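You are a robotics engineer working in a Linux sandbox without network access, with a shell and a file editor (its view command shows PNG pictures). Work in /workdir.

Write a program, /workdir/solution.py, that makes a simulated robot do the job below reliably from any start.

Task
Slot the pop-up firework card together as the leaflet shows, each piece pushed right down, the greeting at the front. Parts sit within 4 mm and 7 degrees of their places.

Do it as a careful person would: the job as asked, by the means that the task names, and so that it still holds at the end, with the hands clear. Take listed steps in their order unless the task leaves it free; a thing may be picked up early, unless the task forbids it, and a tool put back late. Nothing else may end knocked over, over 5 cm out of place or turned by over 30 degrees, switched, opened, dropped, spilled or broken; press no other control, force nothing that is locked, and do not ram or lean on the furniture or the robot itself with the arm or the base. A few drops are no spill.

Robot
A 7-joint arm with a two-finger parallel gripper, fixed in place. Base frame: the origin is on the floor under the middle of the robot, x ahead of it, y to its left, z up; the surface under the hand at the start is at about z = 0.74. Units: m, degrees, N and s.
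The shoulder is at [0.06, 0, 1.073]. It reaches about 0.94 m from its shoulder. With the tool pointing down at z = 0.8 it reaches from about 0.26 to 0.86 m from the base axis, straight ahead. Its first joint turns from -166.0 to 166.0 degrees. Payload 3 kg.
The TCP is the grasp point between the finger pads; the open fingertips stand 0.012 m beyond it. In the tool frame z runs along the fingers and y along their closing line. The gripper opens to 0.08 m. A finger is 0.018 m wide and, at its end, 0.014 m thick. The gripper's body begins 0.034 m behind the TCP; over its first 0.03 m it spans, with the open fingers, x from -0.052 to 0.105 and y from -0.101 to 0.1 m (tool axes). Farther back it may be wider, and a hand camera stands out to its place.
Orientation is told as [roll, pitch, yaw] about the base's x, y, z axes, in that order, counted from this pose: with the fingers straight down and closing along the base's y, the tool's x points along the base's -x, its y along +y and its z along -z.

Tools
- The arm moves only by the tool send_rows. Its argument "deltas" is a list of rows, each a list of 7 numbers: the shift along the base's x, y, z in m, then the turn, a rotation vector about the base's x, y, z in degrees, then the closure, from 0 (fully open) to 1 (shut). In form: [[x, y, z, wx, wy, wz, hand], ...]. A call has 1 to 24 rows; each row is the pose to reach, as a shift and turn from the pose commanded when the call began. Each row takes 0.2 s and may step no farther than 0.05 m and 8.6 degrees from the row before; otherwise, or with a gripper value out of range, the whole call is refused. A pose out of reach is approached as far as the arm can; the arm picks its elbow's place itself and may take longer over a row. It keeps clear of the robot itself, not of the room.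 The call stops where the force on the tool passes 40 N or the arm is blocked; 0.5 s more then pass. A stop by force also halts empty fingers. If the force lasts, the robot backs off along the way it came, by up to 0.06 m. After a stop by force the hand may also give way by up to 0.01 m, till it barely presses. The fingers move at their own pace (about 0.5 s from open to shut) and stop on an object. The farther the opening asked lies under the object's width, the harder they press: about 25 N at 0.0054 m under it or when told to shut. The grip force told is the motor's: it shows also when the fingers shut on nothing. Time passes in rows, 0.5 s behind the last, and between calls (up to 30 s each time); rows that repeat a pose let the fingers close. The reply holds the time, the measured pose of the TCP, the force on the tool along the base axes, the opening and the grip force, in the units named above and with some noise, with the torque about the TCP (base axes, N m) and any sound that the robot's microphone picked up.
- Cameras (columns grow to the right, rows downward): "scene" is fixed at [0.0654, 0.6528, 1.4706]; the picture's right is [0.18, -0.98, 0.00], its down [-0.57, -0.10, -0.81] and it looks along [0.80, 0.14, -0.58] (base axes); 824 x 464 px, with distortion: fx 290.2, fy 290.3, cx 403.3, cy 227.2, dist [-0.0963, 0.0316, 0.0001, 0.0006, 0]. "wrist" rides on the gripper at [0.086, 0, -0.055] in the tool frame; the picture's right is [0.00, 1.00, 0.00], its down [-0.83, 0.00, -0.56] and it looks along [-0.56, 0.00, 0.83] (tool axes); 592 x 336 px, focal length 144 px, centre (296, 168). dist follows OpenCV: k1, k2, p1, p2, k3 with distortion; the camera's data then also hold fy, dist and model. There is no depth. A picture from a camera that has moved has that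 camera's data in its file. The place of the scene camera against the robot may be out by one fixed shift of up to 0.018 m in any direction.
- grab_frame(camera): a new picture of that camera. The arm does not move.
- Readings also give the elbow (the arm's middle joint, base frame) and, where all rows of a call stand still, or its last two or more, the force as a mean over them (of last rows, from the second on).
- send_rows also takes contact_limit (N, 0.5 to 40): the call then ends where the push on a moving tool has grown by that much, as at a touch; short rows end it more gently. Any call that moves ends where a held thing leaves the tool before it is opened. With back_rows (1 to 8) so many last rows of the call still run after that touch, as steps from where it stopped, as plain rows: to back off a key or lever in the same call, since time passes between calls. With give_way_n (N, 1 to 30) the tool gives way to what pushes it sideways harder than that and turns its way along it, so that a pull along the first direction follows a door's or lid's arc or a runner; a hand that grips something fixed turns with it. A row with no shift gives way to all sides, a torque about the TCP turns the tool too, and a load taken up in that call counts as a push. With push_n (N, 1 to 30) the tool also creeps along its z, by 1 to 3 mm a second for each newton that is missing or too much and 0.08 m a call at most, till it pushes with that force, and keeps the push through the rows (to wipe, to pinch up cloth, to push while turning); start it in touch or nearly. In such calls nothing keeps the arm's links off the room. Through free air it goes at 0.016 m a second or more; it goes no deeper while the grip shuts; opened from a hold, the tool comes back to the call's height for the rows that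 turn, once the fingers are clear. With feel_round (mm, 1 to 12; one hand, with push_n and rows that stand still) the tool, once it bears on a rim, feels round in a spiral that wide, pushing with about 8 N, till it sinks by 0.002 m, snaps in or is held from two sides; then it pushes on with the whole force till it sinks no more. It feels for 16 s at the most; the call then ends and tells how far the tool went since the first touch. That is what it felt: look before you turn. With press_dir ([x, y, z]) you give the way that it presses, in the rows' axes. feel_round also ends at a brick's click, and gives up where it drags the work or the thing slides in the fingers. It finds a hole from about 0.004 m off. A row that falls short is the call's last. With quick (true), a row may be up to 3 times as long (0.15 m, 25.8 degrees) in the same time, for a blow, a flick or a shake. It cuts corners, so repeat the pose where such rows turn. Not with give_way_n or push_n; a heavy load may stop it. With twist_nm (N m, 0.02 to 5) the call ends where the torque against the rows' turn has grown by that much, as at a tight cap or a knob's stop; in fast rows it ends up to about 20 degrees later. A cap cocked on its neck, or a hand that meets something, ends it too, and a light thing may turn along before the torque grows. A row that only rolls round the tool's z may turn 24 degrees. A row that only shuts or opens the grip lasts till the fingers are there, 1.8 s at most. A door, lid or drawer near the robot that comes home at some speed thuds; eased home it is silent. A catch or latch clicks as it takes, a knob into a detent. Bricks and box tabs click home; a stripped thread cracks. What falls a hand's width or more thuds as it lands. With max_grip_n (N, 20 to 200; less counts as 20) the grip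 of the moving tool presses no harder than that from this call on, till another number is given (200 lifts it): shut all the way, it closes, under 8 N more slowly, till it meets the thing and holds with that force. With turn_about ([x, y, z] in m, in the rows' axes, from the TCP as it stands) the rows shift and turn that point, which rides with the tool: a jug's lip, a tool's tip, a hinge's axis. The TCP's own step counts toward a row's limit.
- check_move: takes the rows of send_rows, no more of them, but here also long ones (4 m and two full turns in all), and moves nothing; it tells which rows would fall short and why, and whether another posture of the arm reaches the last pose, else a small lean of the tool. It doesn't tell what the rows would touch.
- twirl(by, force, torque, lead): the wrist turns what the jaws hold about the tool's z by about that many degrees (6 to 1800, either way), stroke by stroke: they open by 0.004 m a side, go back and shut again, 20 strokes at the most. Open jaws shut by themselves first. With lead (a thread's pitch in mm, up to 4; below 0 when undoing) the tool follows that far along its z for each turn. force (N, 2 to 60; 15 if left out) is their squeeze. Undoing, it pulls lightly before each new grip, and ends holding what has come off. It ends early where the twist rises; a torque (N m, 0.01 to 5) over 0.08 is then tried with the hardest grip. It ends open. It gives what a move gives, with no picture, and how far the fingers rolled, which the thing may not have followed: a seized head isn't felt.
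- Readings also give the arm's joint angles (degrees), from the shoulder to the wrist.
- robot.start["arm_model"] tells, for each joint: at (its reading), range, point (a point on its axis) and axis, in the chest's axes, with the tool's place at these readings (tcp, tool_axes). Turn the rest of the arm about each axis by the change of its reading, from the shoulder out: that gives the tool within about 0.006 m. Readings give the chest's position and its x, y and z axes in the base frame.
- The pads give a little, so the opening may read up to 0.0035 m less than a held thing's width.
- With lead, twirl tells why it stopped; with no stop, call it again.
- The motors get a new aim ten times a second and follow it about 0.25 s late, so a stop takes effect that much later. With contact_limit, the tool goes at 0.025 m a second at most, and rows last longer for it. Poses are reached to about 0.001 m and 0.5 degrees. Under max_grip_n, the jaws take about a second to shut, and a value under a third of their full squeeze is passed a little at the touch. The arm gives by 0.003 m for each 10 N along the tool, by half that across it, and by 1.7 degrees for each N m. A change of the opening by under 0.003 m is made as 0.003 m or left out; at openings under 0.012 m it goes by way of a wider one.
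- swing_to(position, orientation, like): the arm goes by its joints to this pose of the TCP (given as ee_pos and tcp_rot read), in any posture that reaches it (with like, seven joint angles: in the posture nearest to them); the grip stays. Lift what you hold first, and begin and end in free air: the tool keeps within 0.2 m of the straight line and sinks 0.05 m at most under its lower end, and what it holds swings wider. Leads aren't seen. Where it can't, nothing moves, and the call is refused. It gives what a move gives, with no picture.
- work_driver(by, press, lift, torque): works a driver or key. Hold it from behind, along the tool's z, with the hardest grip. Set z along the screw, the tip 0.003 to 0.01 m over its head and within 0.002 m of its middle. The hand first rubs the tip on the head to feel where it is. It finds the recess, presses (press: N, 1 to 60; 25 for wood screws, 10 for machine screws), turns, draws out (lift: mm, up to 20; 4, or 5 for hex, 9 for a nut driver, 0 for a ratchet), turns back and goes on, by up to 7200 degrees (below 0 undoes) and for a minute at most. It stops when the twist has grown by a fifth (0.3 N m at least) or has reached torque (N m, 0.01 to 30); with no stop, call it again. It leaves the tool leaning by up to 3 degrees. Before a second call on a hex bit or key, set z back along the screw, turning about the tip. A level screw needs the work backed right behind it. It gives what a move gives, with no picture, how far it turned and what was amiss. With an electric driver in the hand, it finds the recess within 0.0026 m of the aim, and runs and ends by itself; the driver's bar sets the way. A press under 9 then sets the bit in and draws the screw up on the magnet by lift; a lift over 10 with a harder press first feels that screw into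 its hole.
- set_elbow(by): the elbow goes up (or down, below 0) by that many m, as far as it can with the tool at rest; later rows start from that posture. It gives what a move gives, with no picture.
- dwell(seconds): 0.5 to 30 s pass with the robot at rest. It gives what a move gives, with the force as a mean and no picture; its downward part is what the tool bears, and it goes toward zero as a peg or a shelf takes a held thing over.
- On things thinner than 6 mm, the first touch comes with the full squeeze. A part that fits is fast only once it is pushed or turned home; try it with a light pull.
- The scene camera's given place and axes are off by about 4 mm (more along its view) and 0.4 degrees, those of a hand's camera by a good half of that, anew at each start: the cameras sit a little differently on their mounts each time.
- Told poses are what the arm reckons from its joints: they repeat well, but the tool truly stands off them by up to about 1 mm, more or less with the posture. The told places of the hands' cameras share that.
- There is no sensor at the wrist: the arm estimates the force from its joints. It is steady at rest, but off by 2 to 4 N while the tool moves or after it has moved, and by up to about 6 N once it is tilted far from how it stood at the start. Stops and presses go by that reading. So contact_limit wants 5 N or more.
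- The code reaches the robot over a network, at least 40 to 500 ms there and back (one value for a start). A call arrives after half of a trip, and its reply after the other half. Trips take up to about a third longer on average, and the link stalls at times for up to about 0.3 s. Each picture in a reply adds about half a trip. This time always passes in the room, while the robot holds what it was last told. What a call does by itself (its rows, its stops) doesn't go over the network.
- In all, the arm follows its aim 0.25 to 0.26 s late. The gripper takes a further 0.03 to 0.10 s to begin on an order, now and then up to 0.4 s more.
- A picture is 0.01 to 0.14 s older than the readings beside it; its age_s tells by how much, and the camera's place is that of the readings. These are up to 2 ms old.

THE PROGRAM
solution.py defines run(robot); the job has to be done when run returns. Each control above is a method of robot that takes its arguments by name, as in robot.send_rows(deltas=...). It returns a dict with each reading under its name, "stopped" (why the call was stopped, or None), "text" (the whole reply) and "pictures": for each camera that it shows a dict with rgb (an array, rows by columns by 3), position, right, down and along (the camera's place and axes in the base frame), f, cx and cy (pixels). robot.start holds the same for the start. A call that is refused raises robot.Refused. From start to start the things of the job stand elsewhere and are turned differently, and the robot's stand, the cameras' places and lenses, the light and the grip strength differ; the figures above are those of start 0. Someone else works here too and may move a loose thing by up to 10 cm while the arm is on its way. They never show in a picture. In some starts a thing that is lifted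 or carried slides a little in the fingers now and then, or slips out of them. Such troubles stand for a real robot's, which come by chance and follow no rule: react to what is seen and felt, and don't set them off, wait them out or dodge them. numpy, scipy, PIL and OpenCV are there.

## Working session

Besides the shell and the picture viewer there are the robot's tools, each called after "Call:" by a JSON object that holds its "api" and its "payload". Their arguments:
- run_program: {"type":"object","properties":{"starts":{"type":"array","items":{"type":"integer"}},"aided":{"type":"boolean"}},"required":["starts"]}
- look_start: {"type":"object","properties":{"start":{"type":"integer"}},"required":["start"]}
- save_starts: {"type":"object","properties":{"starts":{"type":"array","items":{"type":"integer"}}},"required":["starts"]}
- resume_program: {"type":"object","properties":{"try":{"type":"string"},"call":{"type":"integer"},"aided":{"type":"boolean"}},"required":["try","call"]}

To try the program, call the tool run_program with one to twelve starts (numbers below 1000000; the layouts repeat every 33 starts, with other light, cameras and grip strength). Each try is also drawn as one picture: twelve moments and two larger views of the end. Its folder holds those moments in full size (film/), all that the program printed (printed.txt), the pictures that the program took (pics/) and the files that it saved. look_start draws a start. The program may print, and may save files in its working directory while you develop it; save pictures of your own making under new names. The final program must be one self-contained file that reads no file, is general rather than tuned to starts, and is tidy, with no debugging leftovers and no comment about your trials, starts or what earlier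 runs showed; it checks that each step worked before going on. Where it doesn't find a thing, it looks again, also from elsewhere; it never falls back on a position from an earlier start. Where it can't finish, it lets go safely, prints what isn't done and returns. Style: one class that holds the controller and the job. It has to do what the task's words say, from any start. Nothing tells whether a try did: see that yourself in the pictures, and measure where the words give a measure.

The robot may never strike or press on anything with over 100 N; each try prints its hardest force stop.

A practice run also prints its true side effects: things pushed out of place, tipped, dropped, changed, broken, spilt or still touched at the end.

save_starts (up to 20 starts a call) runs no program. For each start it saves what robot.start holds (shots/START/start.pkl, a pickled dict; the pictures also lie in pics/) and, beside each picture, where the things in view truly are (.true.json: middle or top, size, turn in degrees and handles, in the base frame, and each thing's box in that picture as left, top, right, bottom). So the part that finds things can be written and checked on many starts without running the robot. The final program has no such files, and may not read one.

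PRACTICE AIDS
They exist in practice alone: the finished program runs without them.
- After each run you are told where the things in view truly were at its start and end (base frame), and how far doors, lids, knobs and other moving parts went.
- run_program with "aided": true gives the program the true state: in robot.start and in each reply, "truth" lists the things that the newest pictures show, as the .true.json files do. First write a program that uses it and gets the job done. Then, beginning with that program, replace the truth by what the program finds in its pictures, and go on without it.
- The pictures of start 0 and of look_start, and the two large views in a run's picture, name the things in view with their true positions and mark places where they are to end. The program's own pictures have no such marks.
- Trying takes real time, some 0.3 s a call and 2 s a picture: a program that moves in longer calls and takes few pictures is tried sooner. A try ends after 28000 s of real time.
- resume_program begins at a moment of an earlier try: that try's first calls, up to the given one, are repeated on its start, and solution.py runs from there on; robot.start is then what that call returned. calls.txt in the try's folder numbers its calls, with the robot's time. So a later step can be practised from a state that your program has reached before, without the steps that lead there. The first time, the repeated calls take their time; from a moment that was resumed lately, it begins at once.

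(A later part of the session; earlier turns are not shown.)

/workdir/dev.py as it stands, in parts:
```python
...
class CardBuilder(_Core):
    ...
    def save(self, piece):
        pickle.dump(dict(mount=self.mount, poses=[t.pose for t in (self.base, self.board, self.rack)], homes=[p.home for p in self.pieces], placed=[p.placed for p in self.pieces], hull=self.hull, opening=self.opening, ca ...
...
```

Call:
{"api": "run_program", "payload": {"starts": [121,122,123,124,125,126,127,128,129,130,131,132]}}

```text
start 121: the program ran to its end; ended at 920 s after 639 calls; force stops 0; side effects: none; picture: runs/074_start121/film.png
truly, at the start (base frame, m): pop-up card base middle [0.651, 0.318, 0.765], turned -167.0 degrees; slotted card strut middle [0.737, 0.171, 0.763], turned 43.0 degrees; slotted card strut middle [0.778, 0.128, 0.763], turned 43.0 degrees; slotted card strut middle [0.82, 0.084, 0.763], turned 43.0 degrees; short firework cut-out middle [0.373, 0.474, 0.781], turned -46.0 degrees; short firework cut-out middle [0.419, 0.427, 0.781], turned -46.0 degrees; short firework cut-out middle [0.327, 0.521, 0.781], turned -46.0 degrees; medium firework cut-out middle [0.473, 0.479, 0.794], turned -46.0 degrees; medium firework cut-out middle [0.38, 0.574, 0.794], turned -46.0 degrees; medium firework cut-out middle [0.427, 0.526, 0.794], turned -46.0 degrees; tall firework cut-out middle [0.435, 0.627, 0.807], turned -46.0 degrees; tall firework cut-out middle [0.528, 0.533, 0.807], turned -46.0 degrees; tall firework cut-out middle [0.482, 0.58, 0.807], turned -46.0 degrees; night sky backdrop middle [0.868, 0.212, 0.818], turned -47.0 degrees
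truly, at the end (base frame, m): pop-up card base middle [0.654, 0.318, 0.765], turned -47.0 degrees; slotted card strut middle [0.626, 0.348, 0.776], turned 43.0 degrees; slotted card strut middle [0.654, 0.319, 0.776], turned 43.0 degrees; slotted card strut middle [0.681, 0.29, 0.776], turned 43.0 degrees; short firework cut-out middle [0.598, 0.322, 0.798], turned -47.0 degrees; short firework cut-out middle [0.625, 0.292, 0.798], turned -47.0 degrees; short firework cut-out middle [0.653, 0.263, 0.798], turned -47.0 degrees; medium firework cut-out middle [0.615, 0.338, 0.811], turned -47.0 degrees; medium firework cut-out middle [0.64, 0.311, 0.811], turned -47.0 degrees; medium firework cut-out middle [0.67, 0.279, 0.811], turned -47.0 degrees; tall firework cut-out middle [0.633, 0.354, 0.824], turned 133.0 degrees; tall firework cut-out middle [0.661, 0.325, 0.824], turned -47.0 degrees; tall firework cut-out middle [0.688, 0.296, 0.824], turned -47.0 degrees; night sky backdrop middle [0.85, 0.282, 0.747], turned -47.0 degrees; strut board middle [0.75, 0.139, 0.751], turned -47.0 degrees; pop-up card leaflet middle [0.87, 0.53, 0.873], turned -32.0 degrees
Trouble: the tall teal cut-out slipped out of the fingers.
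Trouble: the backdrop slipped out of the fingers.
Not finished: a fallen piece could not be picked up.
Not in the card: backdrop

start 122: the program ran to its end; ended at 828 s after 589 calls; force stops 0; side effects: none; picture: runs/074_start122/film.png
truly, at the start (base frame, m): pop-up card base middle [0.544, 0.346, 0.765], turned 80.0 degrees; slotted card strut middle [0.691, 0.184, 0.763], turned 31.0 degrees; slotted card strut middle [0.722, 0.133, 0.763], turned 31.0 degrees; slotted card strut middle [0.753, 0.081, 0.763], turned 31.0 degrees; short firework cut-out middle [0.307, 0.46, 0.781], turned -46.0 degrees; short firework cut-out middle [0.352, 0.412, 0.781], turned -46.0 degrees; short firework cut-out middle [0.261, 0.507, 0.781], turned -46.0 degrees; medium firework cut-out middle [0.407, 0.464, 0.794], turned -46.0 degrees; medium firework cut-out middle [0.315, 0.559, 0.794], turned -46.0 degrees; medium firework cut-out middle [0.361, 0.511, 0.794], turned -46.0 degrees; tall firework cut-out middle [0.371, 0.612, 0.807], turned -46.0 degrees; tall firework cut-out middle [0.462, 0.517, 0.807], turned -46.0 degrees; tall firework cut-out middle [0.417, 0.564, 0.807], turned -46.0 degrees; night sky backdrop middle [0.827, 0.196, 0.818], turned -59.0 degrees
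truly, at the end (base frame, m): pop-up card base middle [0.549, 0.344, 0.765], turned -46.0 degrees; slotted card strut middle [0.521, 0.373, 0.776], turned 44.0 degrees; slotted card strut middle [0.549, 0.345, 0.776], turned 44.0 degrees; slotted card strut middle [0.576, 0.316, 0.776], turned 44.0 degrees; short firework cut-out middle [0.493, 0.346, 0.798], turned -46.0 degrees; short firework cut-out middle [0.521, 0.318, 0.798], turned -46.0 degrees; short firework cut-out middle [0.548, 0.289, 0.798], turned -46.0 degrees; medium firework cut-out middle [0.512, 0.365, 0.811], turned -46.0 degrees; medium firework cut-out middle [0.537, 0.334, 0.811], turned -46.0 degrees; medium firework cut-out middle [0.567, 0.307, 0.811], turned -46.0 degrees; tall firework cut-out middle [0.528, 0.38, 0.824], turned -46.0 degrees; tall firework cut-out middle [0.556, 0.351, 0.824], turned -46.0 degrees; tall firework cut-out middle [0.583, 0.322, 0.824], turned -46.0 degrees; night sky backdrop middle [0.577, 0.372, 0.835], turned -46.0 degrees; cut-out board middle [0.36, 0.511, 0.751], turned -46.0 degrees; strut board middle [0.739, 0.149, 0.751], turned -59.0 degrees

start 123: the program ran to its end; ended at 839 s after 607 calls; force stops 0; side effects: none; picture: runs/074_start123/film.png
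truly, at the start (base frame, m): pop-up card base middle [0.566, 0.355, 0.765], turned 12.0 degrees; slotted card strut middle [0.737, 0.277, 0.763], turned 23.0 degrees; slotted card strut middle [0.761, 0.222, 0.763], turned 23.0 degrees; slotted card strut middle [0.784, 0.166, 0.763], turned 23.0 degrees; short firework cut-out middle [0.38, 0.519, 0.781], turned -42.0 degrees; short firework cut-out middle [0.429, 0.475, 0.781], turned -42.0 degrees; short firework cut-out middle [0.331, 0.563, 0.781], turned -42.0 degrees; medium firework cut-out middle [0.479, 0.531, 0.794], turned -42.0 degrees; medium firework cut-out middle [0.381, 0.619, 0.794], turned -42.0 degrees; medium firework cut-out middle [0.43, 0.575, 0.794], turned -42.0 degrees; tall firework cut-out middle [0.433, 0.677, 0.807], turned -42.0 degrees; tall firework cut-out middle [0.531, 0.588, 0.807], turned -42.0 degrees; tall firework cut-out middle [0.482, 0.632, 0.807], turned -42.0 degrees; night sky backdrop middle [0.874, 0.269, 0.818], turned -67.0 degrees; strut board middle [0.798, 0.237, 0.751], turned -67.0 degrees
truly, at the end (base frame, m): pop-up card base middle [0.551, 0.368, 0.765], turned -42.0 degrees; slotted card strut middle [0.522, 0.395, 0.776], turned 48.0 degrees; slotted card strut middle [0.552, 0.368, 0.776], turned 48.0 degrees; slotted card strut middle [0.581, 0.341, 0.776], turned 48.0 degrees; short firework cut-out middle [0.496, 0.366, 0.798], turned -42.0 degrees; short firework cut-out middle [0.525, 0.339, 0.798], turned -42.0 degrees; short firework cut-out middle [0.555, 0.312, 0.798], turned -42.0 degrees; medium firework cut-out middle [0.512, 0.383, 0.811], turned -42.0 degrees; medium firework cut-out middle [0.54, 0.357, 0.811], turned -42.0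 degrees; medium firework cut-out middle [0.571, 0.33, 0.811], turned -42.0 degrees; tall firework cut-out middle [0.528, 0.401, 0.824], turned -42.0 degrees; tall firework cut-out middle [0.557, 0.375, 0.824], turned -42.0 degrees; tall firework cut-out middle [0.587, 0.348, 0.824], turned -42.0 degrees; night sky backdrop middle [0.578, 0.397, 0.835], turned -42.0 degrees; cut-out board middle [0.43, 0.575, 0.751], turned -42.0 degrees; strut board middle [0.797, 0.235, 0.751], turned -67.0 degrees

start 124: the program ran to its end; ended at 790 s after 561 calls; force stops 0; side effects: none; picture: runs/074_start124/film.png
truly, at the start (base frame, m): pop-up card base middle [0.502, 0.31, 0.765], turned 77.0 degrees; slotted card strut middle [0.658, 0.178, 0.763], turned 60.0 degrees; slotted card strut middle [0.71, 0.148, 0.763], turned 60.0 degrees; slotted card strut middle [0.762, 0.118, 0.763], turned 60.0 degrees; short firework cut-out middle [0.302, 0.458, 0.781], turned -46.0 degrees; short firework cut-out middle [0.348, 0.411, 0.781], turned -46.0 degrees; short firework cut-out middle [0.256, 0.506, 0.781], turned -46.0 degrees; medium firework cut-out middle [0.402, 0.464, 0.794], turned -46.0 degrees; medium firework cut-out middle [0.309, 0.558, 0.794], turned -46.0 degrees; medium firework cut-out middle [0.355, 0.511, 0.794], turned -46.0 degrees; tall firework cut-out middle [0.364, 0.612, 0.807], turned -46.0 degrees; tall firework cut-out middle [0.457, 0.517, 0.807], turned -46.0 degrees; tall firework cut-out middle [0.41, 0.565, 0.807], turned -46.0 degrees; night sky backdrop middle [0.771, 0.254, 0.818], turned -30.0 degrees; cut-out board middle [0.355, 0.511, 0.751], turned -46.0 degrees
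truly, at the end (base frame, m): pop-up card base middle [0.507, 0.309, 0.765], turned -46.0 degrees; slotted card strut middle [0.479, 0.338, 0.776], turned 44.0 degrees; slotted card strut middle [0.507, 0.309, 0.776], turned 44.0 degrees; slotted card strut middle [0.535, 0.28, 0.776], turned 44.0 degrees; short firework cut-out middle [0.451, 0.311, 0.798], turned -46.0 degrees; short firework cut-out middle [0.479, 0.282, 0.798], turned -46.0 degrees; short firework cut-out middle [0.507, 0.253, 0.798], turned -46.0 degrees; medium firework cut-out middle [0.468, 0.327, 0.811], turned -46.0 degrees; medium firework cut-out middle [0.496, 0.298, 0.811], turned -46.0 degrees; medium firework cut-out middle [0.524, 0.269, 0.811], turned -46.0 degrees; tall firework cut-out middle [0.486, 0.344, 0.824], turned -46.0 degrees; tall firework cut-out middle [0.513, 0.316, 0.824], turned -46.0 degrees; tall firework cut-out middle [0.541, 0.287, 0.824], turned -46.0 degrees; night sky backdrop middle [0.535, 0.336, 0.835], turned -46.0 degrees; cut-out board middle [0.356, 0.512, 0.751], turned -46.0 degrees; strut board middle [0.729, 0.183, 0.751], turned -30.0 degrees

start 125: the program ran to its end; ended at 805 s after 584 calls; force stops 0; side effects: none; picture: runs/074_start125/film.png
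truly, at the start (base frame, m): pop-up card base middle [0.598, 0.321, 0.765], turned 85.0 degrees; slotted card strut middle [0.714, 0.212, 0.763], turned 46.0 degrees; slotted card strut middle [0.757, 0.17, 0.763], turned 46.0 degrees; slotted card strut middle [0.801, 0.129, 0.763], turned 46.0 degrees; short firework cut-out middle [0.368, 0.46, 0.781], turned -45.0 degrees; short firework cut-out middle [0.414, 0.413, 0.781], turned -45.0 degrees; short firework cut-out middle [0.321, 0.506, 0.781], turned -45.0 degrees; medium firework cut-out middle [0.467, 0.466, 0.794], turned -45.0 degrees; medium firework cut-out middle [0.374, 0.559, 0.794], turned -45.0 degrees; medium firework cut-out middle [0.421, 0.513, 0.794], turned -45.0 degrees; tall firework cut-out middle [0.428, 0.614, 0.807], turned -45.0 degrees; tall firework cut-out middle [0.522, 0.52, 0.807], turned -45.0 degrees; tall firework cut-out middle [0.475, 0.567, 0.807], turned -45.0 degrees; night sky backdrop middle [0.842, 0.259, 0.818], turned -44.0 degrees; cut-out board middle [0.421, 0.513, 0.751], turned -45.0 degrees; pop-up card leaflet middle [0.776, 0.554, 0.873], turned -46.0 degrees
truly, at the end (base frame, m): pop-up card base middle [0.602, 0.324, 0.765], turned -45.0 degrees; slotted card strut middle [0.573, 0.353, 0.776], turned 45.0 degrees; slotted card strut middle [0.602, 0.325, 0.776], turned 45.0 degrees; slotted card strut middle [0.63, 0.296, 0.776], turned 45.0 degrees; short firework cut-out middle [0.546, 0.325, 0.798], turned -45.0 degrees; short firework cut-out middle [0.574, 0.297, 0.798], turned -45.0 degrees; short firework cut-out middle [0.603, 0.269, 0.798], turned -45.0 degrees; medium firework cut-out middle [0.563, 0.342, 0.811], turned -45.0 degrees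; medium firework cut-out middle [0.591, 0.314, 0.811], turned -45.0 degrees; medium firework cut-out middle [0.619, 0.286, 0.811], turned -45.0 degrees; tall firework cut-out middle [0.58, 0.359, 0.824], turned -45.0 degrees; tall firework cut-out middle [0.609, 0.331, 0.824], turned -45.0 degrees; tall firework cut-out middle [0.637, 0.303, 0.824], turned -45.0 degrees; night sky backdrop middle [0.629, 0.353, 0.835], turned -45.0 degrees; strut board middle [0.785, 0.197, 0.751], turned -44.0 degrees; cut-out board middle [0.421, 0.513, 0.751], turned -45.0 degrees

start 126: the program ran to its end; ended at 869 s after 618 calls; force stops 0; side effects: none; picture: runs/074_start126/film.png
truly, at the start (base frame, m): pop-up card base middle [0.568, 0.391, 0.765], turned -99.0 degrees; slotted card strut middle [0.671, 0.231, 0.763], turned 49.0 degrees; slotted card strut middle [0.716, 0.192, 0.763], turned 49.0 degrees; slotted card strut middle [0.762, 0.152, 0.763], turned 49.0 degrees; short firework cut-out middle [0.332, 0.495, 0.781], turned -45.0 degrees; short firework cut-out middle [0.379, 0.448, 0.781], turned -45.0 degrees; short firework cut-out middle [0.286, 0.542, 0.781], turned -45.0 degrees; medium firework cut-out middle [0.432, 0.501, 0.794], turned -45.0 degrees; medium firework cut-out middle [0.339, 0.595, 0.794], turned -45.0 degrees; medium firework cut-out middle [0.385, 0.548, 0.794], turned -45.0 degrees; tall firework cut-out middle [0.393, 0.649, 0.807], turned -45.0 degrees; tall firework cut-out middle [0.486, 0.556, 0.807], turned -45.0 degrees; tall firework cut-out middle [0.44, 0.602, 0.807], turned -45.0 degrees; night sky backdrop middle [0.797, 0.284, 0.818], turned -41.0 degrees; cut-out board middle [0.385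, 0.548, 0.751], turned -45.0 degrees
truly, at the end (base frame, m): pop-up card base middle [0.579, 0.386, 0.765], turned -44.0 degrees; slotted card strut middle [0.55, 0.414, 0.776], turned 46.0 degrees; slotted card strut middle [0.579, 0.386, 0.776], turned 46.0 degrees; slotted card strut middle [0.608, 0.358, 0.776], turned 46.0 degrees; short firework cut-out middle [0.523, 0.386, 0.798], turned -45.0 degrees; short firework cut-out middle [0.551, 0.358, 0.798], turned -44.0 degrees; short firework cut-out middle [0.579, 0.332, 0.798], turned -44.0 degrees; medium firework cut-out middle [0.539, 0.403, 0.811], turned -44.0 degrees; medium firework cut-out middle [0.568, 0.375, 0.811], turned -44.0 degrees; medium firework cut-out middle [0.596, 0.347, 0.811], turned -44.0 degrees; tall firework cut-out middle [0.556, 0.421, 0.824], turned -44.0 degrees; tall firework cut-out middle [0.586, 0.393, 0.824], turned -44.0 degrees; tall firework cut-out middle [0.614, 0.365, 0.824], turned -44.0 degrees; night sky backdrop middle [0.606, 0.414, 0.835], turned -44.0 degrees; strut board middle [0.728, 0.216, 0.751], turned -40.0 degrees; cut-out board middle [0.385, 0.548, 0.751], turned -45.0 degrees

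start 127: the program ran to its end; ended at 773 s after 607 calls; force stops 0; side effects: none; picture: runs/074_start127/film.png
truly, at the start (base frame, m): pop-up card base middle [0.615, 0.379, 0.765], turned -158.0 degrees; slotted card strut middle [0.73, 0.209, 0.763], turned 46.0 degrees; slotted card strut middle [0.774, 0.167, 0.763], turned 46.0 degrees; slotted card strut middle [0.817, 0.125, 0.763], turned 46.0 degrees; short firework cut-out middle [0.4, 0.516, 0.781], turned -46.0 degrees; short firework cut-out middle [0.445, 0.468, 0.781], turned -46.0 degrees; short firework cut-out middle [0.354, 0.564, 0.781], turned -46.0 degrees; medium firework cut-out middle [0.499, 0.52, 0.794], turned -46.0 degrees; medium firework cut-out middle [0.408, 0.616, 0.794], turned -46.0 degrees; medium firework cut-out middle [0.454, 0.568, 0.794], turned -46.0 degrees; tall firework cut-out middle [0.464, 0.669, 0.807], turned -46.0 degrees; tall firework cut-out middle [0.555, 0.573, 0.807], turned -46.0 degrees; tall firework cut-out middle [0.51, 0.621, 0.807], turned -46.0 degrees; night sky backdrop middle [0.859, 0.255, 0.818], turned -44.0 degrees; cut-out board middle [0.454, 0.568, 0.751], turned -46.0 degrees
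truly, at the end (base frame, m): pop-up card base middle [0.62, 0.376, 0.765], turned -47.0 degrees; slotted card strut middle [0.593, 0.405, 0.776], turned 43.0 degrees; slotted card strut middle [0.62, 0.377, 0.776], turned 43.0 degrees; slotted card strut middle [0.647, 0.347, 0.776], turned 43.0 degrees; short firework cut-out middle [0.565, 0.378, 0.798], turned -47.0 degrees; short firework cut-out middle [0.592, 0.35, 0.798], turned -47.0 degrees; short firework cut-out middle [0.619, 0.321, 0.798], turned -47.0 degrees; medium firework cut-out middle [0.581, 0.395, 0.811], turned -47.0 degrees; medium firework cut-out middle [0.608, 0.366, 0.811], turned -47.0 degrees; medium firework cut-out middle [0.638, 0.338, 0.811], turned -46.0 degrees; tall firework cut-out middle [0.6, 0.412, 0.824], turned -47.0 degrees; tall firework cut-out middle [0.626, 0.383, 0.824], turned -47.0 degrees; tall firework cut-out middle [0.654, 0.354, 0.824], turned -47.0 degrees; night sky backdrop middle [0.649, 0.403, 0.835], turned -47.0 degrees; cut-out board middle [0.453, 0.567, 0.751], turned -46.0 degrees; strut board middle [0.801, 0.195, 0.751], turned -44.0 degrees

start 128: the program ran to its end; ended at 754 s after 600 calls; force stops 0; side effects: none; picture: runs/074_start128/film.png
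truly, at the start (base frame, m): pop-up card base middle [0.638, -0.177, 0.765], turned 142.0 degrees; slotted card strut middle [0.719, -0.357, 0.763], turned -29.0 degrees; slotted card strut middle [0.689, -0.409, 0.763], turned -29.0 degrees; slotted card strut middle [0.66, -0.462, 0.763], turned -29.0 degrees; short firework cut-out middle [0.644, 0.078, 0.781], turned -87.0 degrees; short firework cut-out middle [0.648, 0.013, 0.781], turned -87.0 degrees; short firework cut-out middle [0.641, 0.144, 0.781], turned -87.0 degrees; medium firework cut-out middle [0.723, 0.017, 0.794], turned -87.0 degrees; medium firework cut-out middle [0.715, 0.148, 0.794], turned -87.0 degrees; medium firework cut-out middle [0.719, 0.083, 0.794], turned -87.0 degrees; tall firework cut-out middle [0.792, 0.153, 0.807], turned -87.0 degrees; tall firework cut-out middle [0.8, 0.021, 0.807], turned -87.0 degrees; tall firework cut-out middle [0.796, 0.087, 0.807], turned -87.0 degrees; night sky backdrop middle [0.796, -0.469, 0.818], turned -119.0 degrees; cut-out board middle [0.719, 0.083, 0.751], turned -87.0 degrees
truly, at the end (base frame, m): pop-up card base middle [0.64, -0.137, 0.765], turned -88.0 degrees; slotted card strut middle [0.638, -0.097, 0.776], turned 2.0 degrees; slotted card strut middle [0.64, -0.137, 0.776], turned 2.0 degrees; slotted card strut middle [0.642, -0.177, 0.776], turned 2.0 degrees; short firework cut-out middle [0.599, -0.099, 0.798], turned -88.0 degrees; short firework cut-out middle [0.601, -0.139, 0.798], turned -88.0 degrees; short firework cut-out middle [0.603, -0.179, 0.798], turned -88.0 degrees; medium firework cut-out middle [0.623, -0.098, 0.811], turned -88.0 degrees; medium firework cut-out middle [0.627, -0.137, 0.811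], turned -88.0 degrees; medium firework cut-out middle [0.626, -0.178, 0.811], turned -88.0 degrees; tall firework cut-out middle [0.648, -0.097, 0.824], turned -88.0 degrees; tall firework cut-out middle [0.649, -0.137, 0.824], turned -88.0 degrees; tall firework cut-out middle [0.651, -0.177, 0.824], turned -88.0 degrees; night sky backdrop middle [0.679, -0.136, 0.835], turned -88.0 degrees; cut-out board middle [0.717, 0.082, 0.751], turned -87.0 degrees; strut board middle [0.723, -0.428, 0.751], turned -119.0 degrees

start 129: the program ran to its end; ended at 783 s after 633 calls; force stops 0; side effects: none; picture: runs/074_start129/film.png
truly, at the start (base frame, m): pop-up card base middle [0.565, 0.403, 0.765], turned -101.0 degrees; slotted card strut middle [0.725, 0.273, 0.763], turned 35.0 degrees; slotted card strut middle [0.76, 0.224, 0.763], turned 35.0 degrees; slotted card strut middle [0.794, 0.174, 0.763], turned 35.0 degrees; short firework cut-out middle [0.335, 0.566, 0.781], turned -43.0 degrees; short firework cut-out middle [0.384, 0.522, 0.781], turned -43.0 degrees; short firework cut-out middle [0.287, 0.611, 0.781], turned -43.0 degrees; medium firework cut-out middle [0.435, 0.577, 0.794], turned -43.0 degrees; medium firework cut-out middle [0.338, 0.666, 0.794], turned -43.0 degrees; medium firework cut-out middle [0.386, 0.622, 0.794], turned -43.0 degrees; tall firework cut-out middle [0.39, 0.723, 0.807], turned -43.0 degrees; tall firework cut-out middle [0.487, 0.633, 0.807], turned -43.0 degrees; tall firework cut-out middle [0.439, 0.678, 0.807], turned -43.0 degrees; night sky backdrop middle [0.86, 0.294, 0.818], turned -55.0 degrees
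truly, at the end (base frame, m): pop-up card base middle [0.566, 0.405, 0.765], turned -42.0 degrees; slotted card strut middle [0.537, 0.432, 0.776], turned 48.0 degrees; slotted card strut middle [0.567, 0.406, 0.776], turned 47.0 degrees; slotted card strut middle [0.596, 0.378, 0.776], turned 48.0 degrees; short firework cut-out middle [0.511, 0.404, 0.798], turned -43.0 degrees; short firework cut-out middle [0.54, 0.377, 0.798], turned -42.0 degrees; short firework cut-out middle [0.57, 0.349, 0.798], turned -42.0 degrees; medium firework cut-out middle [0.526, 0.421, 0.811], turned -42.0 degrees; medium firework cut-out middle [0.556, 0.394, 0.811], turned -43.0 degrees; medium firework cut-out middle [0.585, 0.367, 0.811], turned -42.0 degrees; tall firework cut-out middle [0.543, 0.44, 0.824], turned -42.0 degrees; tall firework cut-out middle [0.572, 0.413, 0.824], turned -43.0 degrees; tall firework cut-out middle [0.603, 0.385, 0.824], turned -42.0 degrees; night sky backdrop middle [0.593, 0.434, 0.835], turned -43.0 degrees; strut board middle [0.791, 0.245, 0.751], turned -55.0 degrees; cut-out board middle [0.377, 0.607, 0.751], turned -43.0 degrees

start 130: the program ran to its end; ended at 882 s after 576 calls; force stops 0; side effects: none; picture: runs/074_start130/film.png
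truly, at the start (base frame, m): pop-up card base middle [0.412, 0.422, 0.765], turned -143.0 degrees; slotted card strut middle [0.579, 0.242, 0.763], turned 46.0 degrees; slotted card strut middle [0.622, 0.2, 0.763], turned 46.0 degrees; slotted card strut middle [0.665, 0.159, 0.763], turned 46.0 degrees; short firework cut-out middle [0.221, 0.545, 0.781], turned -43.0 degrees; short firework cut-out middle [0.27, 0.5, 0.781], turned -43.0 degrees; short firework cut-out middle [0.173, 0.59, 0.781], turned -43.0 degrees; medium firework cut-out middle [0.321, 0.555, 0.794], turned -43.0 degrees; medium firework cut-out middle [0.224, 0.645, 0.794], turned -43.0 degrees; medium firework cut-out middle [0.272, 0.6, 0.794], turned -43.0 degrees; tall firework cut-out middle [0.276, 0.701, 0.807], turned -43.0 degrees; tall firework cut-out middle [0.373, 0.611, 0.807], turned -43.0 degrees; tall firework cut-out middle [0.325, 0.656, 0.807], turned -43.0 degrees; night sky backdrop middle [0.708, 0.288, 0.818], turned -44.0 degrees; cut-out board middle [0.272, 0.6, 0.751], turned -43.0 degrees; pop-up card leaflet middle [0.605, 0.663, 0.873], turned -37.0 degrees
truly, at the end (base frame, m): pop-up card base middle [0.434, 0.406, 0.765], turned -43.0 degrees; slotted card strut middle [0.404, 0.433, 0.776], turned 47.0 degrees; slotted card strut middle [0.434, 0.406, 0.776], turned 47.0 degrees; slotted card strut middle [0.463, 0.379, 0.776], turned 47.0 degrees; short firework cut-out middle [0.378, 0.405, 0.798], turned -43.0 degrees; short firework cut-out middle [0.408, 0.378, 0.798], turned -43.0 degrees; short firework cut-out middle [0.436, 0.35, 0.798], turned -43.0 degrees; medium firework cut-out middle [0.393, 0.423, 0.811], turned -43.0 degrees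; medium firework cut-out middle [0.423, 0.395, 0.811], turned -43.0 degrees; medium firework cut-out middle [0.453, 0.367, 0.811], turned -43.0 degrees; tall firework cut-out middle [0.41, 0.44, 0.824], turned -43.0 degrees; tall firework cut-out middle [0.44, 0.413, 0.824], turned -43.0 degrees; tall firework cut-out middle [0.47, 0.386, 0.824], turned -43.0 degrees; night sky backdrop middle [0.461, 0.435, 0.835], turned -43.0 degrees; cut-out board middle [0.272, 0.599, 0.751], turned -43.0 degrees; strut board middle [0.65, 0.229, 0.751], turned -44.0 degrees

start 131: the program ran to its end; ended at 826 s after 572 calls; force stops 0; side effects: none; picture: runs/074_start131/film.png
truly, at the start (base frame, m): pop-up card base middle [0.536, 0.457, 0.765], turned 131.0 degrees; slotted card strut middle [0.648, 0.237, 0.763], turned 41.0 degrees; slotted card strut middle [0.687, 0.191, 0.763], turned 41.0 degrees; slotted card strut middle [0.726, 0.146, 0.763], turned 41.0 degrees; short firework cut-out middle [0.295, 0.548, 0.781], turned -42.0 degrees; short firework cut-out middle [0.344, 0.504, 0.781], turned -42.0 degrees; short firework cut-out middle [0.246, 0.592, 0.781], turned -42.0 degrees; medium firework cut-out middle [0.394, 0.56, 0.794], turned -42.0 degrees; medium firework cut-out middle [0.295, 0.648, 0.794], turned -42.0 degrees; medium firework cut-out middle [0.345, 0.604, 0.794], turned -42.0 degrees; tall firework cut-out middle [0.347, 0.705, 0.807], turned -42.0 degrees; tall firework cut-out middle [0.445, 0.618, 0.807], turned -42.0 degrees; tall firework cut-out middle [0.396, 0.662, 0.807], turned -42.0 degrees; night sky backdrop middle [0.78, 0.271, 0.818], turned -49.0 degrees; strut board middle [0.717,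 0.217, 0.751], turned -49.0 degrees
truly, at the end (base frame, m): pop-up card base middle [0.546, 0.452, 0.765], turned -41.0 degrees; slotted card strut middle [0.516, 0.479, 0.776], turned 48.0 degrees; slotted card strut middle [0.546, 0.453, 0.776], turned 48.0 degrees; slotted card strut middle [0.576, 0.426, 0.776], turned 48.0 degrees; short firework cut-out middle [0.49, 0.45, 0.798], turned -41.0 degrees; short firework cut-out middle [0.52, 0.423, 0.798], turned -42.0 degrees; short firework cut-out middle [0.551, 0.397, 0.798], turned -42.0 degrees; medium firework cut-out middle [0.506, 0.468, 0.811], turned -42.0 degrees; medium firework cut-out middle [0.536, 0.441, 0.811], turned -42.0 degrees; medium firework cut-out middle [0.566, 0.414, 0.811], turned -42.0 degrees; tall firework cut-out middle [0.523, 0.486, 0.824], turned -42.0 degrees; tall firework cut-out middle [0.553, 0.459, 0.824], turned -42.0 degrees; tall firework cut-out middle [0.582, 0.433, 0.824], turned -42.0 degrees; night sky backdrop middle [0.573, 0.482, 0.835], turned -42.0 degrees; cut-out board middle [0.345, 0.604, 0.751], turned -42.0 degrees; strut board middle [0.716, 0.217, 0.751], turned -49.0 degrees

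start 132: the program ran to its end; ended at 856 s after 614 calls; force stops 0; side effects: none; picture: runs/074_start132/film.png
truly, at the start (base frame, m): pop-up card base middle [0.63, 0.229, 0.765], turned 29.0 degrees; slotted card strut middle [0.758, 0.092, 0.763], turned 61.0 degrees; slotted card strut middle [0.81, 0.063, 0.763], turned 61.0 degrees; slotted card strut middle [0.863, 0.034, 0.763], turned 61.0 degrees; short firework cut-out middle [0.403, 0.424, 0.781], turned -45.0 degrees; short firework cut-out middle [0.45, 0.378, 0.781], turned -45.0 degrees; short firework cut-out middle [0.356, 0.471, 0.781], turned -45.0 degrees; medium firework cut-out middle [0.503, 0.431, 0.794], turned -45.0 degrees; medium firework cut-out middle [0.409, 0.524, 0.794], turned -45.0 degrees; medium firework cut-out middle [0.456, 0.477, 0.794], turned -45.0 degrees; tall firework cut-out middle [0.464, 0.578, 0.807], turned -45.0 degrees; tall firework cut-out middle [0.557, 0.485, 0.807], turned -45.0 degrees; tall firework cut-out middle [0.51, 0.532, 0.807], turned -45.0 degrees; night sky backdrop middle [0.869, 0.17, 0.818], turned -29.0 degrees; cut-out board middle [0.456, 0.477, 0.751], turned -45.0 degrees
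truly, at the end (base frame, m): pop-up card base middle [0.628, 0.233, 0.765], turned -45.0 degrees; slotted card strut middle [0.6, 0.261, 0.776], turned 45.0 degrees; slotted card strut middle [0.628, 0.233, 0.776], turned 45.0 degrees; slotted card strut middle [0.657, 0.205, 0.776], turned 45.0 degrees; short firework cut-out middle [0.573, 0.234, 0.798], turned -45.0 degrees; short firework cut-out middle [0.601, 0.206, 0.798], turned -44.0 degrees; short firework cut-out middle [0.63, 0.177, 0.798], turned -45.0 degrees; medium firework cut-out middle [0.59, 0.25, 0.811], turned -44.0 degrees; medium firework cut-out middle [0.618, 0.222, 0.811], turned -45.0 degrees; medium firework cut-out middle [0.646, 0.194, 0.811], turned -45.0 degrees; tall firework cut-out middle [0.608, 0.269, 0.824], turned -44.0 degrees; tall firework cut-out middle [0.635, 0.24, 0.824], turned -45.0 degrees; tall firework cut-out middle [0.665, 0.211, 0.824], turned -45.0 degrees; night sky backdrop middle [0.656, 0.261, 0.835], turned -45.0 degrees; strut board middle [0.829, 0.099, 0.751], turned -29.0 degrees; cut-out board middle [0.455, 0.476, 0.751], turned -45.0 degrees
```

```bash
cd /workdir && cmp solution.py core.py && wc -l solution.py && ls runs | tail -15 && ls runs/074_start132 && cat tmp/ss.py && python3 tmp/ss.py 074
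```

```text
1478 solution.py
072_start76
072_start77
073_start64
074_start121
074_start122
074_start123
074_start124
074_start125
074_start126
074_start127
074_start128
074_start129
074_start130
074_start131
074_start132
calls.txt
film
film.png
pics
printed.txt
solution.py
"""One line per drop: what happened after it."""
import sys,re,glob
for d in sorted(sum([glob.glob('/workdir/runs/%s*'%a) for a in sys.argv[1:]],[])):
    print('==',d.split('/')[-1]); out=[]
    for l in open(d+'/log.txt'):
        l=re.sub(r' +',' ',re.sub(r'(\d)\.([ \]])',r'\1\2',l.strip())).replace(' cut-out','').replace('[ ','[')
        if l.startswith(('! DROP','! slip')): out.append([l[2:].replace(' call ',' c').replace(' v ',' v')])
        elif l.startswith(('! ERROR','! FAILED','Not','Trace')): out.append([l[:110]])
        elif l.startswith('FINAL'): last=l
        elif l.startswith('! seek'):
            m=re.match(r'! seek (v\d+) c\d+ (\S+) (\[.*?\]) yaw (\S+) roll (\S+) tilt (\S+)(?: err \[(.*?)\] (\d+))?',l)
            if not out: out.append(['?'])
            if not m: out[-1].append(l[2:]); continue
            bad=m[7] and (max(abs(float(x)) for x in m[7].split())>4 or min(abs(int(m[6])-int(m[8])),abs(180-int(m[6])-int(m[8])) if int(m[6])<120 else 99)>12)
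            out[-1].append('%s%s r%s t%s'%(m[1] if bad or len(out[-1])==1 else '',m[3],m[5],m[6])+(' BAD(%s %s t%s)'%(m[2],m[7],m[8]) if bad else ''))
        elif l.startswith('!') and out: out[-1].append(l[2:].replace(' rp ',' ').replace(' stands','S').replace(' ready','R'))
        elif 'insert False' in l:
            if not out: out.append(['?'])
            out[-1].append('X')
    for o in out: print(' ',' > '.join(o[:11])+(' ...%d > %s'%(len(o),o[-1]) if len(o)>11 else ''))
    if 'last' in dir(): print(' ',last); del last
== 074_start121Traceback (most recent call last):
  File "/workdir/tmp/ss.py", line 5, in <module>
    for l in open(d+'/log.txt'):
             ~~~~^^^^^^^^^^^^^^
FileNotFoundError: [Errno 2] No such file or directory: '/workdir/runs/074_start121/log.txt'
```

```bash
cd /workdir && ls; ls tmp | head -150; cat runs/074_start132/printed.txt | tail -40
```

```text
core.py
dev.py
mk.py
pics
runs
shots
solution.py
start0
tmp
a.png
a.py
b.png
bl.pk
bl.py
blbad.pk
bs.py
cases.pk
core_v16.py
core_v17.py
core_v18.py
core_v19.py
core_v20.py
core_v21.py
core_v22.py
core_v23.py
core_v24.py
core_v25.py
core_v26.py
core_v27.py
core_v28.py
core_v29.py
core_v30.py
core_v31.py
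core_v32.py
d1.py
d2.py
d3.py
d4.py
dry.py
ds.py
e1.py
e10.py
e11.py
e12.py
e13.py
e14.py
e15.py
e16.py
e17.py
e18.py
e19.py
e2.py
e20.py
e21.py
e3.py
e4.py
e5.py
e6.py
e7.py
e8.py
e9.py
ev.py
ev2.py
fp.py
hd.sh
held.py
ld.py
lean.py
lib.py
lst.py
m.png
m1.png
mont.py
mount6.npy
ortho.py
po.py
rb.py
reach.py
s1.py
s10.py
s11.py
s116.pk
s2.py
s3.py
s4.py
s5.py
s6.py
s7.py
s8.py
s9.py
sh.py
show.py
sl.sh
ss.py
st.py
stress.py
t1.py
t10.py
t11.py
t12.py
t13.py
t14.py
t15.py
t16.py
t17.py
t18.py
t2.py
t3.py
t4.py
t5.py
t6.py
t7.py
t8.py
t9.py
tab.py
tab2.py
tr.py
v1.py
vis.py
zoom.py
```

View /workdir/runs/074_start132/film.png

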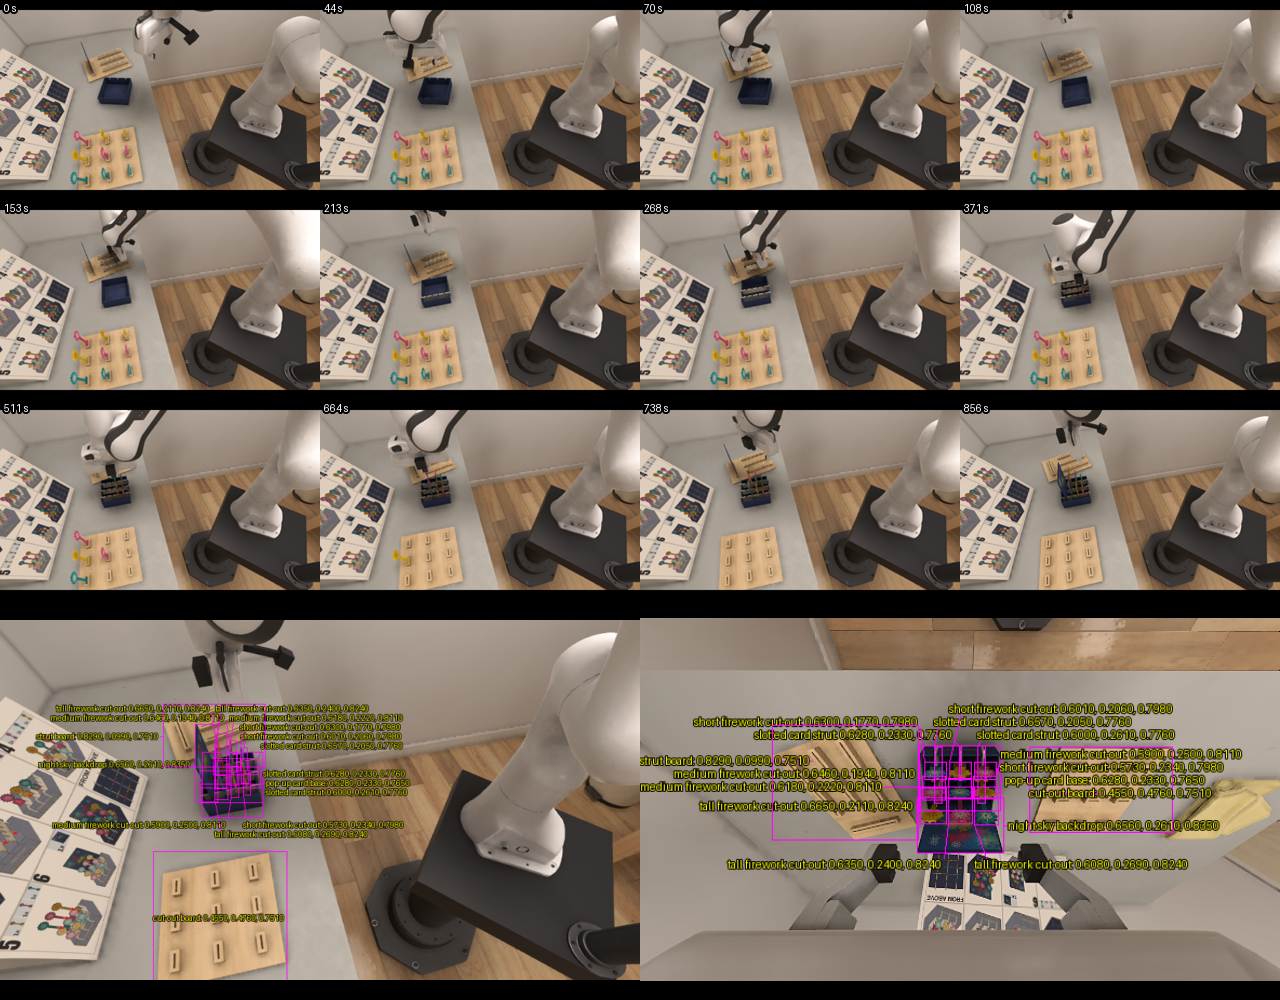

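```bash
cd /workdir && for d in runs/074_*; do echo == $d; tail -5 $d/printed.txt | cut -c1-200; tail -1 $d/calls.txt | cut -c1-150; done; ls runs/074_start132/film; ls runs/074_start132/pics | tail -5; cat dev.py | head -150
```

```text
== runs/074_start121
Trouble: the tall teal cut-out slipped out of the fingers.
Trouble: the backdrop slipped out of the fingers.
Not finished: a fallen piece could not be picked up.
Not in the card: backdrop
639 919.5 s send_rows
== runs/074_start122
589 827.8 s send_rows
== runs/074_start123
607 838.9 s send_rows
== runs/074_start124
561 789.4 s send_rows
== runs/074_start125
584 804.5 s send_rows
== runs/074_start126
618 869.2 s send_rows
== runs/074_start127
607 773.2 s send_rows
== runs/074_start128
600 753.5 s send_rows
== runs/074_start129
633 782.8 s send_rows
== runs/074_start130
576 881.8 s send_rows
== runs/074_start131
572 826.1 s send_rows
== runs/074_start132
614 856.1 s send_rows
00_0s.png
01_44s.png
02_70s.png
03_108s.png
04_153s.png
05_213s.png
06_268s.png
07_371s.png
08_511s.png
09_664s.png
10_738s.png
11_856s.png
660_wrist.png
662_wrist.json
662_wrist.png
664_wrist.json
664_wrist.png


# ---- development logging ----
import pickle, time, traceback
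np.set_printoptions(suppress=True, linewidth=200, precision=3)
_Core = CardBuilder
import builtins
def print(*a):
    line = ' '.join(str(x) for x in a); open('log.txt', 'a').write(line + '\n')
    if line.startswith(('Not', 'FINAL', 'Trace')): builtins.print(line)
_fs = find_slide
def find_slide(*a):
    r = _fs(*a); print('   slide', (np.array(r[:3]) * [1e3, 1e3, 1]).round(2), *r[3:]); return r
_fl = find_loose; LAST = [0]
def find_loose(*a):
    r = _fl(*a); LAST.append(r[0]); print('   loose', r[0], r[1]); return r
class CardBuilder(_Core):
    quiet = ' '; n = 0; tag = 'survey'; truth = None; calls = 0
    def send(self, rows, **k):
        self.calls += 1
        try: r = super().send(rows, **k)
        except LookupError: print('! slip at call', self.calls + self.n, self.tag, (to_local(self.board.pose, self.tcp) * 1e3).round()); raise
        self.trace.append((self.tag, rows[-1], self.state['ee_pos'], self.state['tcp_rot'], self.state['wrist_force'], self.state['finger_gap'], self.state['clock'], self.state['joint angles']))
        if not r: print('   STOP', self.state['stopped'][:70], self.tcp, self.state['wrist_force'])
        if 'sound' in self.state or 'heard' in self.state['text']: print('   SOUND', [l for l in self.state['text'].split('\n') if 'sound' in l or 'heard' in l])
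        return r
    def look(self):
        o = self.robot.grab_frame(camera='wrist'); p = dict(o['pictures']['wrist'])
        self.truth = o.get('truth')
        p.update(ee=self.state['ee_pos'], rot=self.state['tcp_rot'], gap=self.state['finger_gap'], truth=self.truth, tag=self.tag, mount=self.mount,
                 poses=[t.pose for t in (self.base, self.board, self.rack)], held=self.held and self.held.name, foot=self.foot)
        pickle.dump(p, open('v%03d.pkl' % self.n, 'wb')); self.n += 1
        return make_view(p, p['gap'])
    def err(self, thing):
        for t in self.truth or []:
            if t['name'].endswith(thing.name): return ((thing.pose - [*t['centre'][:2], t['yaw']]) * [1e3, 1e3, 0]).round(1)[:2], float(round(wrap(thing.pose[2] - t['yaw']), 1))
    def track(self, thing, view, *a):
        old = thing.pose.copy(); sh = fit(thing, thing.pose, [view], self.mount)[2]
        r = super().track(thing, view, *a)
        print('  track v%03d' % (self.n - 1), thing.name, r, '%.2f' % sh, ((thing.pose - old) * [1e3, 1e3, 1]).round(2), self.err(thing) or ''); return r
    def locate(self, thing, *a):
        r = super().locate(thing, *a); print(' locate', thing.name, r, thing.pose, r and self.err(thing)); return r
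    def untwist(self):
        print('! untwist', self.tag, self.state['joint angles']); self.calls += 1; super().untwist()
    def calibrate(self):
        r = super().calibrate(); print(' mount', self.mount * [1e3, 1e3, 1e3, 1, 1, 1]); return r
    def greeting(self, s):
        r = super().greeting(s); print(' greeting', s, round(r, 3)); return r
    def slide(self, thing, spot, turn, opening, goal, lift):
        print(' slide', thing.name, thing.pose, '->', goal, spot, turn); self.tag = 'slide'; return super().slide(thing, spot, turn, opening, goal, lift)
    def card(self):
        if not self.truth: return ''
        o = {}; st = []; bd = ''
        for t in self.truth:
            x, y, z = to_local(self.base.pose, t['centre']) * 1e3
            if abs(x) > 70 or abs(y) > 70 or z > 110: continue
            if 'firework' in t['name']:
                c = round(x / 40); r = ['short', 'medium', 'tall'].index(t['name'].split()[0]); o[r, c] = (x - 40 * c, y + 39 - 26 * r, t['tilt'])
            if 'strut' in t['name']: st.append((round(x), round(y), t['tilt']))
            if 'backd' in t['name']: bd = 'bd %+.0f,%+.0f/%d' % (x, y - 39, t['tilt'])
        return ' '.join('%d,%d/%d' % s for s in sorted(st)) + ' | ' + ' '.join('%+.0f,%+.0f/%d' % o[k] for k in sorted(o)) + ' ' + bd
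    def take(self, piece):
        self.tag = 'take ' + piece.name; self.save(piece)
        print(piece.name, 'clock', self.state['clock'], 'call', self.calls + self.n)
        return super().take(piece)
    def save(self, piece):
        pickle.dump(dict(mount=self.mount, poses=[t.pose for t in (self.base, self.board, self.rack)], homes=[p.home for p in self.pieces], placed=[p.placed for p in self.pieces], hull=self.hull, opening=self.opening, call=self.calls + self.n), open('state%02d.pk' % self.pieces.index(piece) if False else 'state%02d.pk' % [p.name for p in self.pieces].index(piece.name), 'wb'))
    def insert(self, piece, foot, pitch, *a):
        self.tag = 'insert ' + piece.name; r = super().insert(piece, foot, pitch, *a)
        p, ang = self.hand_pose(piece, foot, pitch, 0, piece.lean)
        print('   insert', r, 'off', ((to_local(self.base.pose, self.tcp) - to_local(self.base.pose, p)) * 1e3).round(1), wrap(self.angles - ang).round(1), self.state['wrist_force']); return r
    def put(self, piece, *a):
        self.tag = 'put ' + piece.name; r = super().put(piece, *a)
        if self.truth: self.tag = 'after'; self.look(); print('   CARD', self.card())
        return r
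    def nearest(self, piece, c):
        ts = [t for t in self.truth or [] if (piece.name.split()[0] + ' fire' if 'cut' in piece.name else piece.name.split()[-1][:5]) in t['name']]
        return min(ts, key=lambda t: np.linalg.norm(np.array(t['centre']) - c), default=None)
    def seek(self, piece):
        self.tag = 'seek ' + piece.name; r = super().seek(piece)
        if r is None: print('! seek v%d' % (self.n - 1), 'NOT FOUND', [(to_local(self.base.pose, t['centre']) * 1e3).round() for t in [self.nearest(piece, piece.lost)] if t]); return r
        foot, turn = r; c = foot + turn.apply(piece.height / 2 * UP); x, y, z = turn.as_matrix().T
        t = self.nearest(piece, c)
        print('! seek v%d c%d' % (self.n - 1, self.calls + self.n), '/'.join('%.2f' % x for x in LAST[-len(piece.signs):]), (to_local(self.base.pose, c) * 1e3).round(), 'yaw %d roll %d tilt %d' % (wrap(np.degrees(np.arctan2(x[1], x[0])) - self.base.pose[2], 180), np.degrees(np.arcsin(np.clip(x[2], -1, 1))), np.degrees(np.arccos(np.clip(z[2], -1, 1)))),
              *(['err', ((c - t['centre']) * 1e3).round(), t['tilt']] if t else [])); return r
    def reaches(self, *a):
        self.calls += 1; return super().reaches(*a)
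    def pick(self, piece, g):
        self.tag = 'grip'; r = super().pick(piece, g)
        print('!  %s w%d rp %d,%d%s%s' % ('grip' if hasattr(g, 'side') else 'scoop', g.opening * 1e3 - 12, *g.angles[:2], ' ready' * bool(g.ready), ' stands' * bool(getattr(g, 'stands', 0))), 'ok' if r else 'MISSED %.1f' % (self.state['finger_gap'] * 1e3)); return r
    def drag(self, piece, *a):
        self.tag = 'drag'; c = piece.lost; r = super().drag(piece, *a); print('!  drag', r, ((to_local(self.base.pose, piece.lost) - to_local(self.base.pose, c)) * 1e3).round()); return r
    def shove(self, piece, *a):
        self.tag = 'shove'; c = piece.lost; r = super().shove(piece, *a); print('!  shove', r, ((to_local(self.rack.pose, piece.lost) - to_local(self.rack.pose, c)) * 1e3).round()); return r
    def inspect(self):
        self.tag = 'inspect'; was = [p for p in self.pieces if p.placed]; r = super().inspect(); print(self.quiet + 'HEADS', ' '.join('(%+.1f,%+.1f)' % (*(d[:2] * 1e3),) for _, d in r)); [print('! fallen', p.name) for p in was if not p.placed]; print(self.quiet + 'FINAL', self.card()); return r
    acts = []
    def lead(self, piece, off):
        self.tag = 'lead'; self.acts.append('l%d' % (self.pieces.index(piece) - 3)); r = super().lead(piece, off); print('! landed' if piece.lost is not None else ' lead', piece.name, (off * 1e3).round(1), r); return r
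    def tidy(self):
        self.quiet = ' '; self.acts = []
        try: super().tidy()
        finally: print('FINAL', self.card(), '[' + ' '.join(self.acts) + ']')
    def run(self):
        self.trace = []
        try: super().run()
        except Exception: print(traceback.format_exc())
        pickle.dump(self.trace, open('trace.pk', 'wb')); print('cpu', time.process_time())
```

```bash
cd /workdir && python3 - <<'E'
from PIL import Image
ss=list(range(122,133))
for k in range(0,len(ss),2):
    ims=[Image.open(f'runs/074_start{s}/film.png').crop((640,650,1280,930)).resize((1600,700),Image.LANCZOS) for s in ss[k:k+2]]
    m=Image.new('RGB',(1600,700*len(ims)))
    for i,im in enumerate(ims): m.paste(im,(0,700*i))
    m.save(f'tmp/end{k//2}.png')
E
```

```text
(no output)
```

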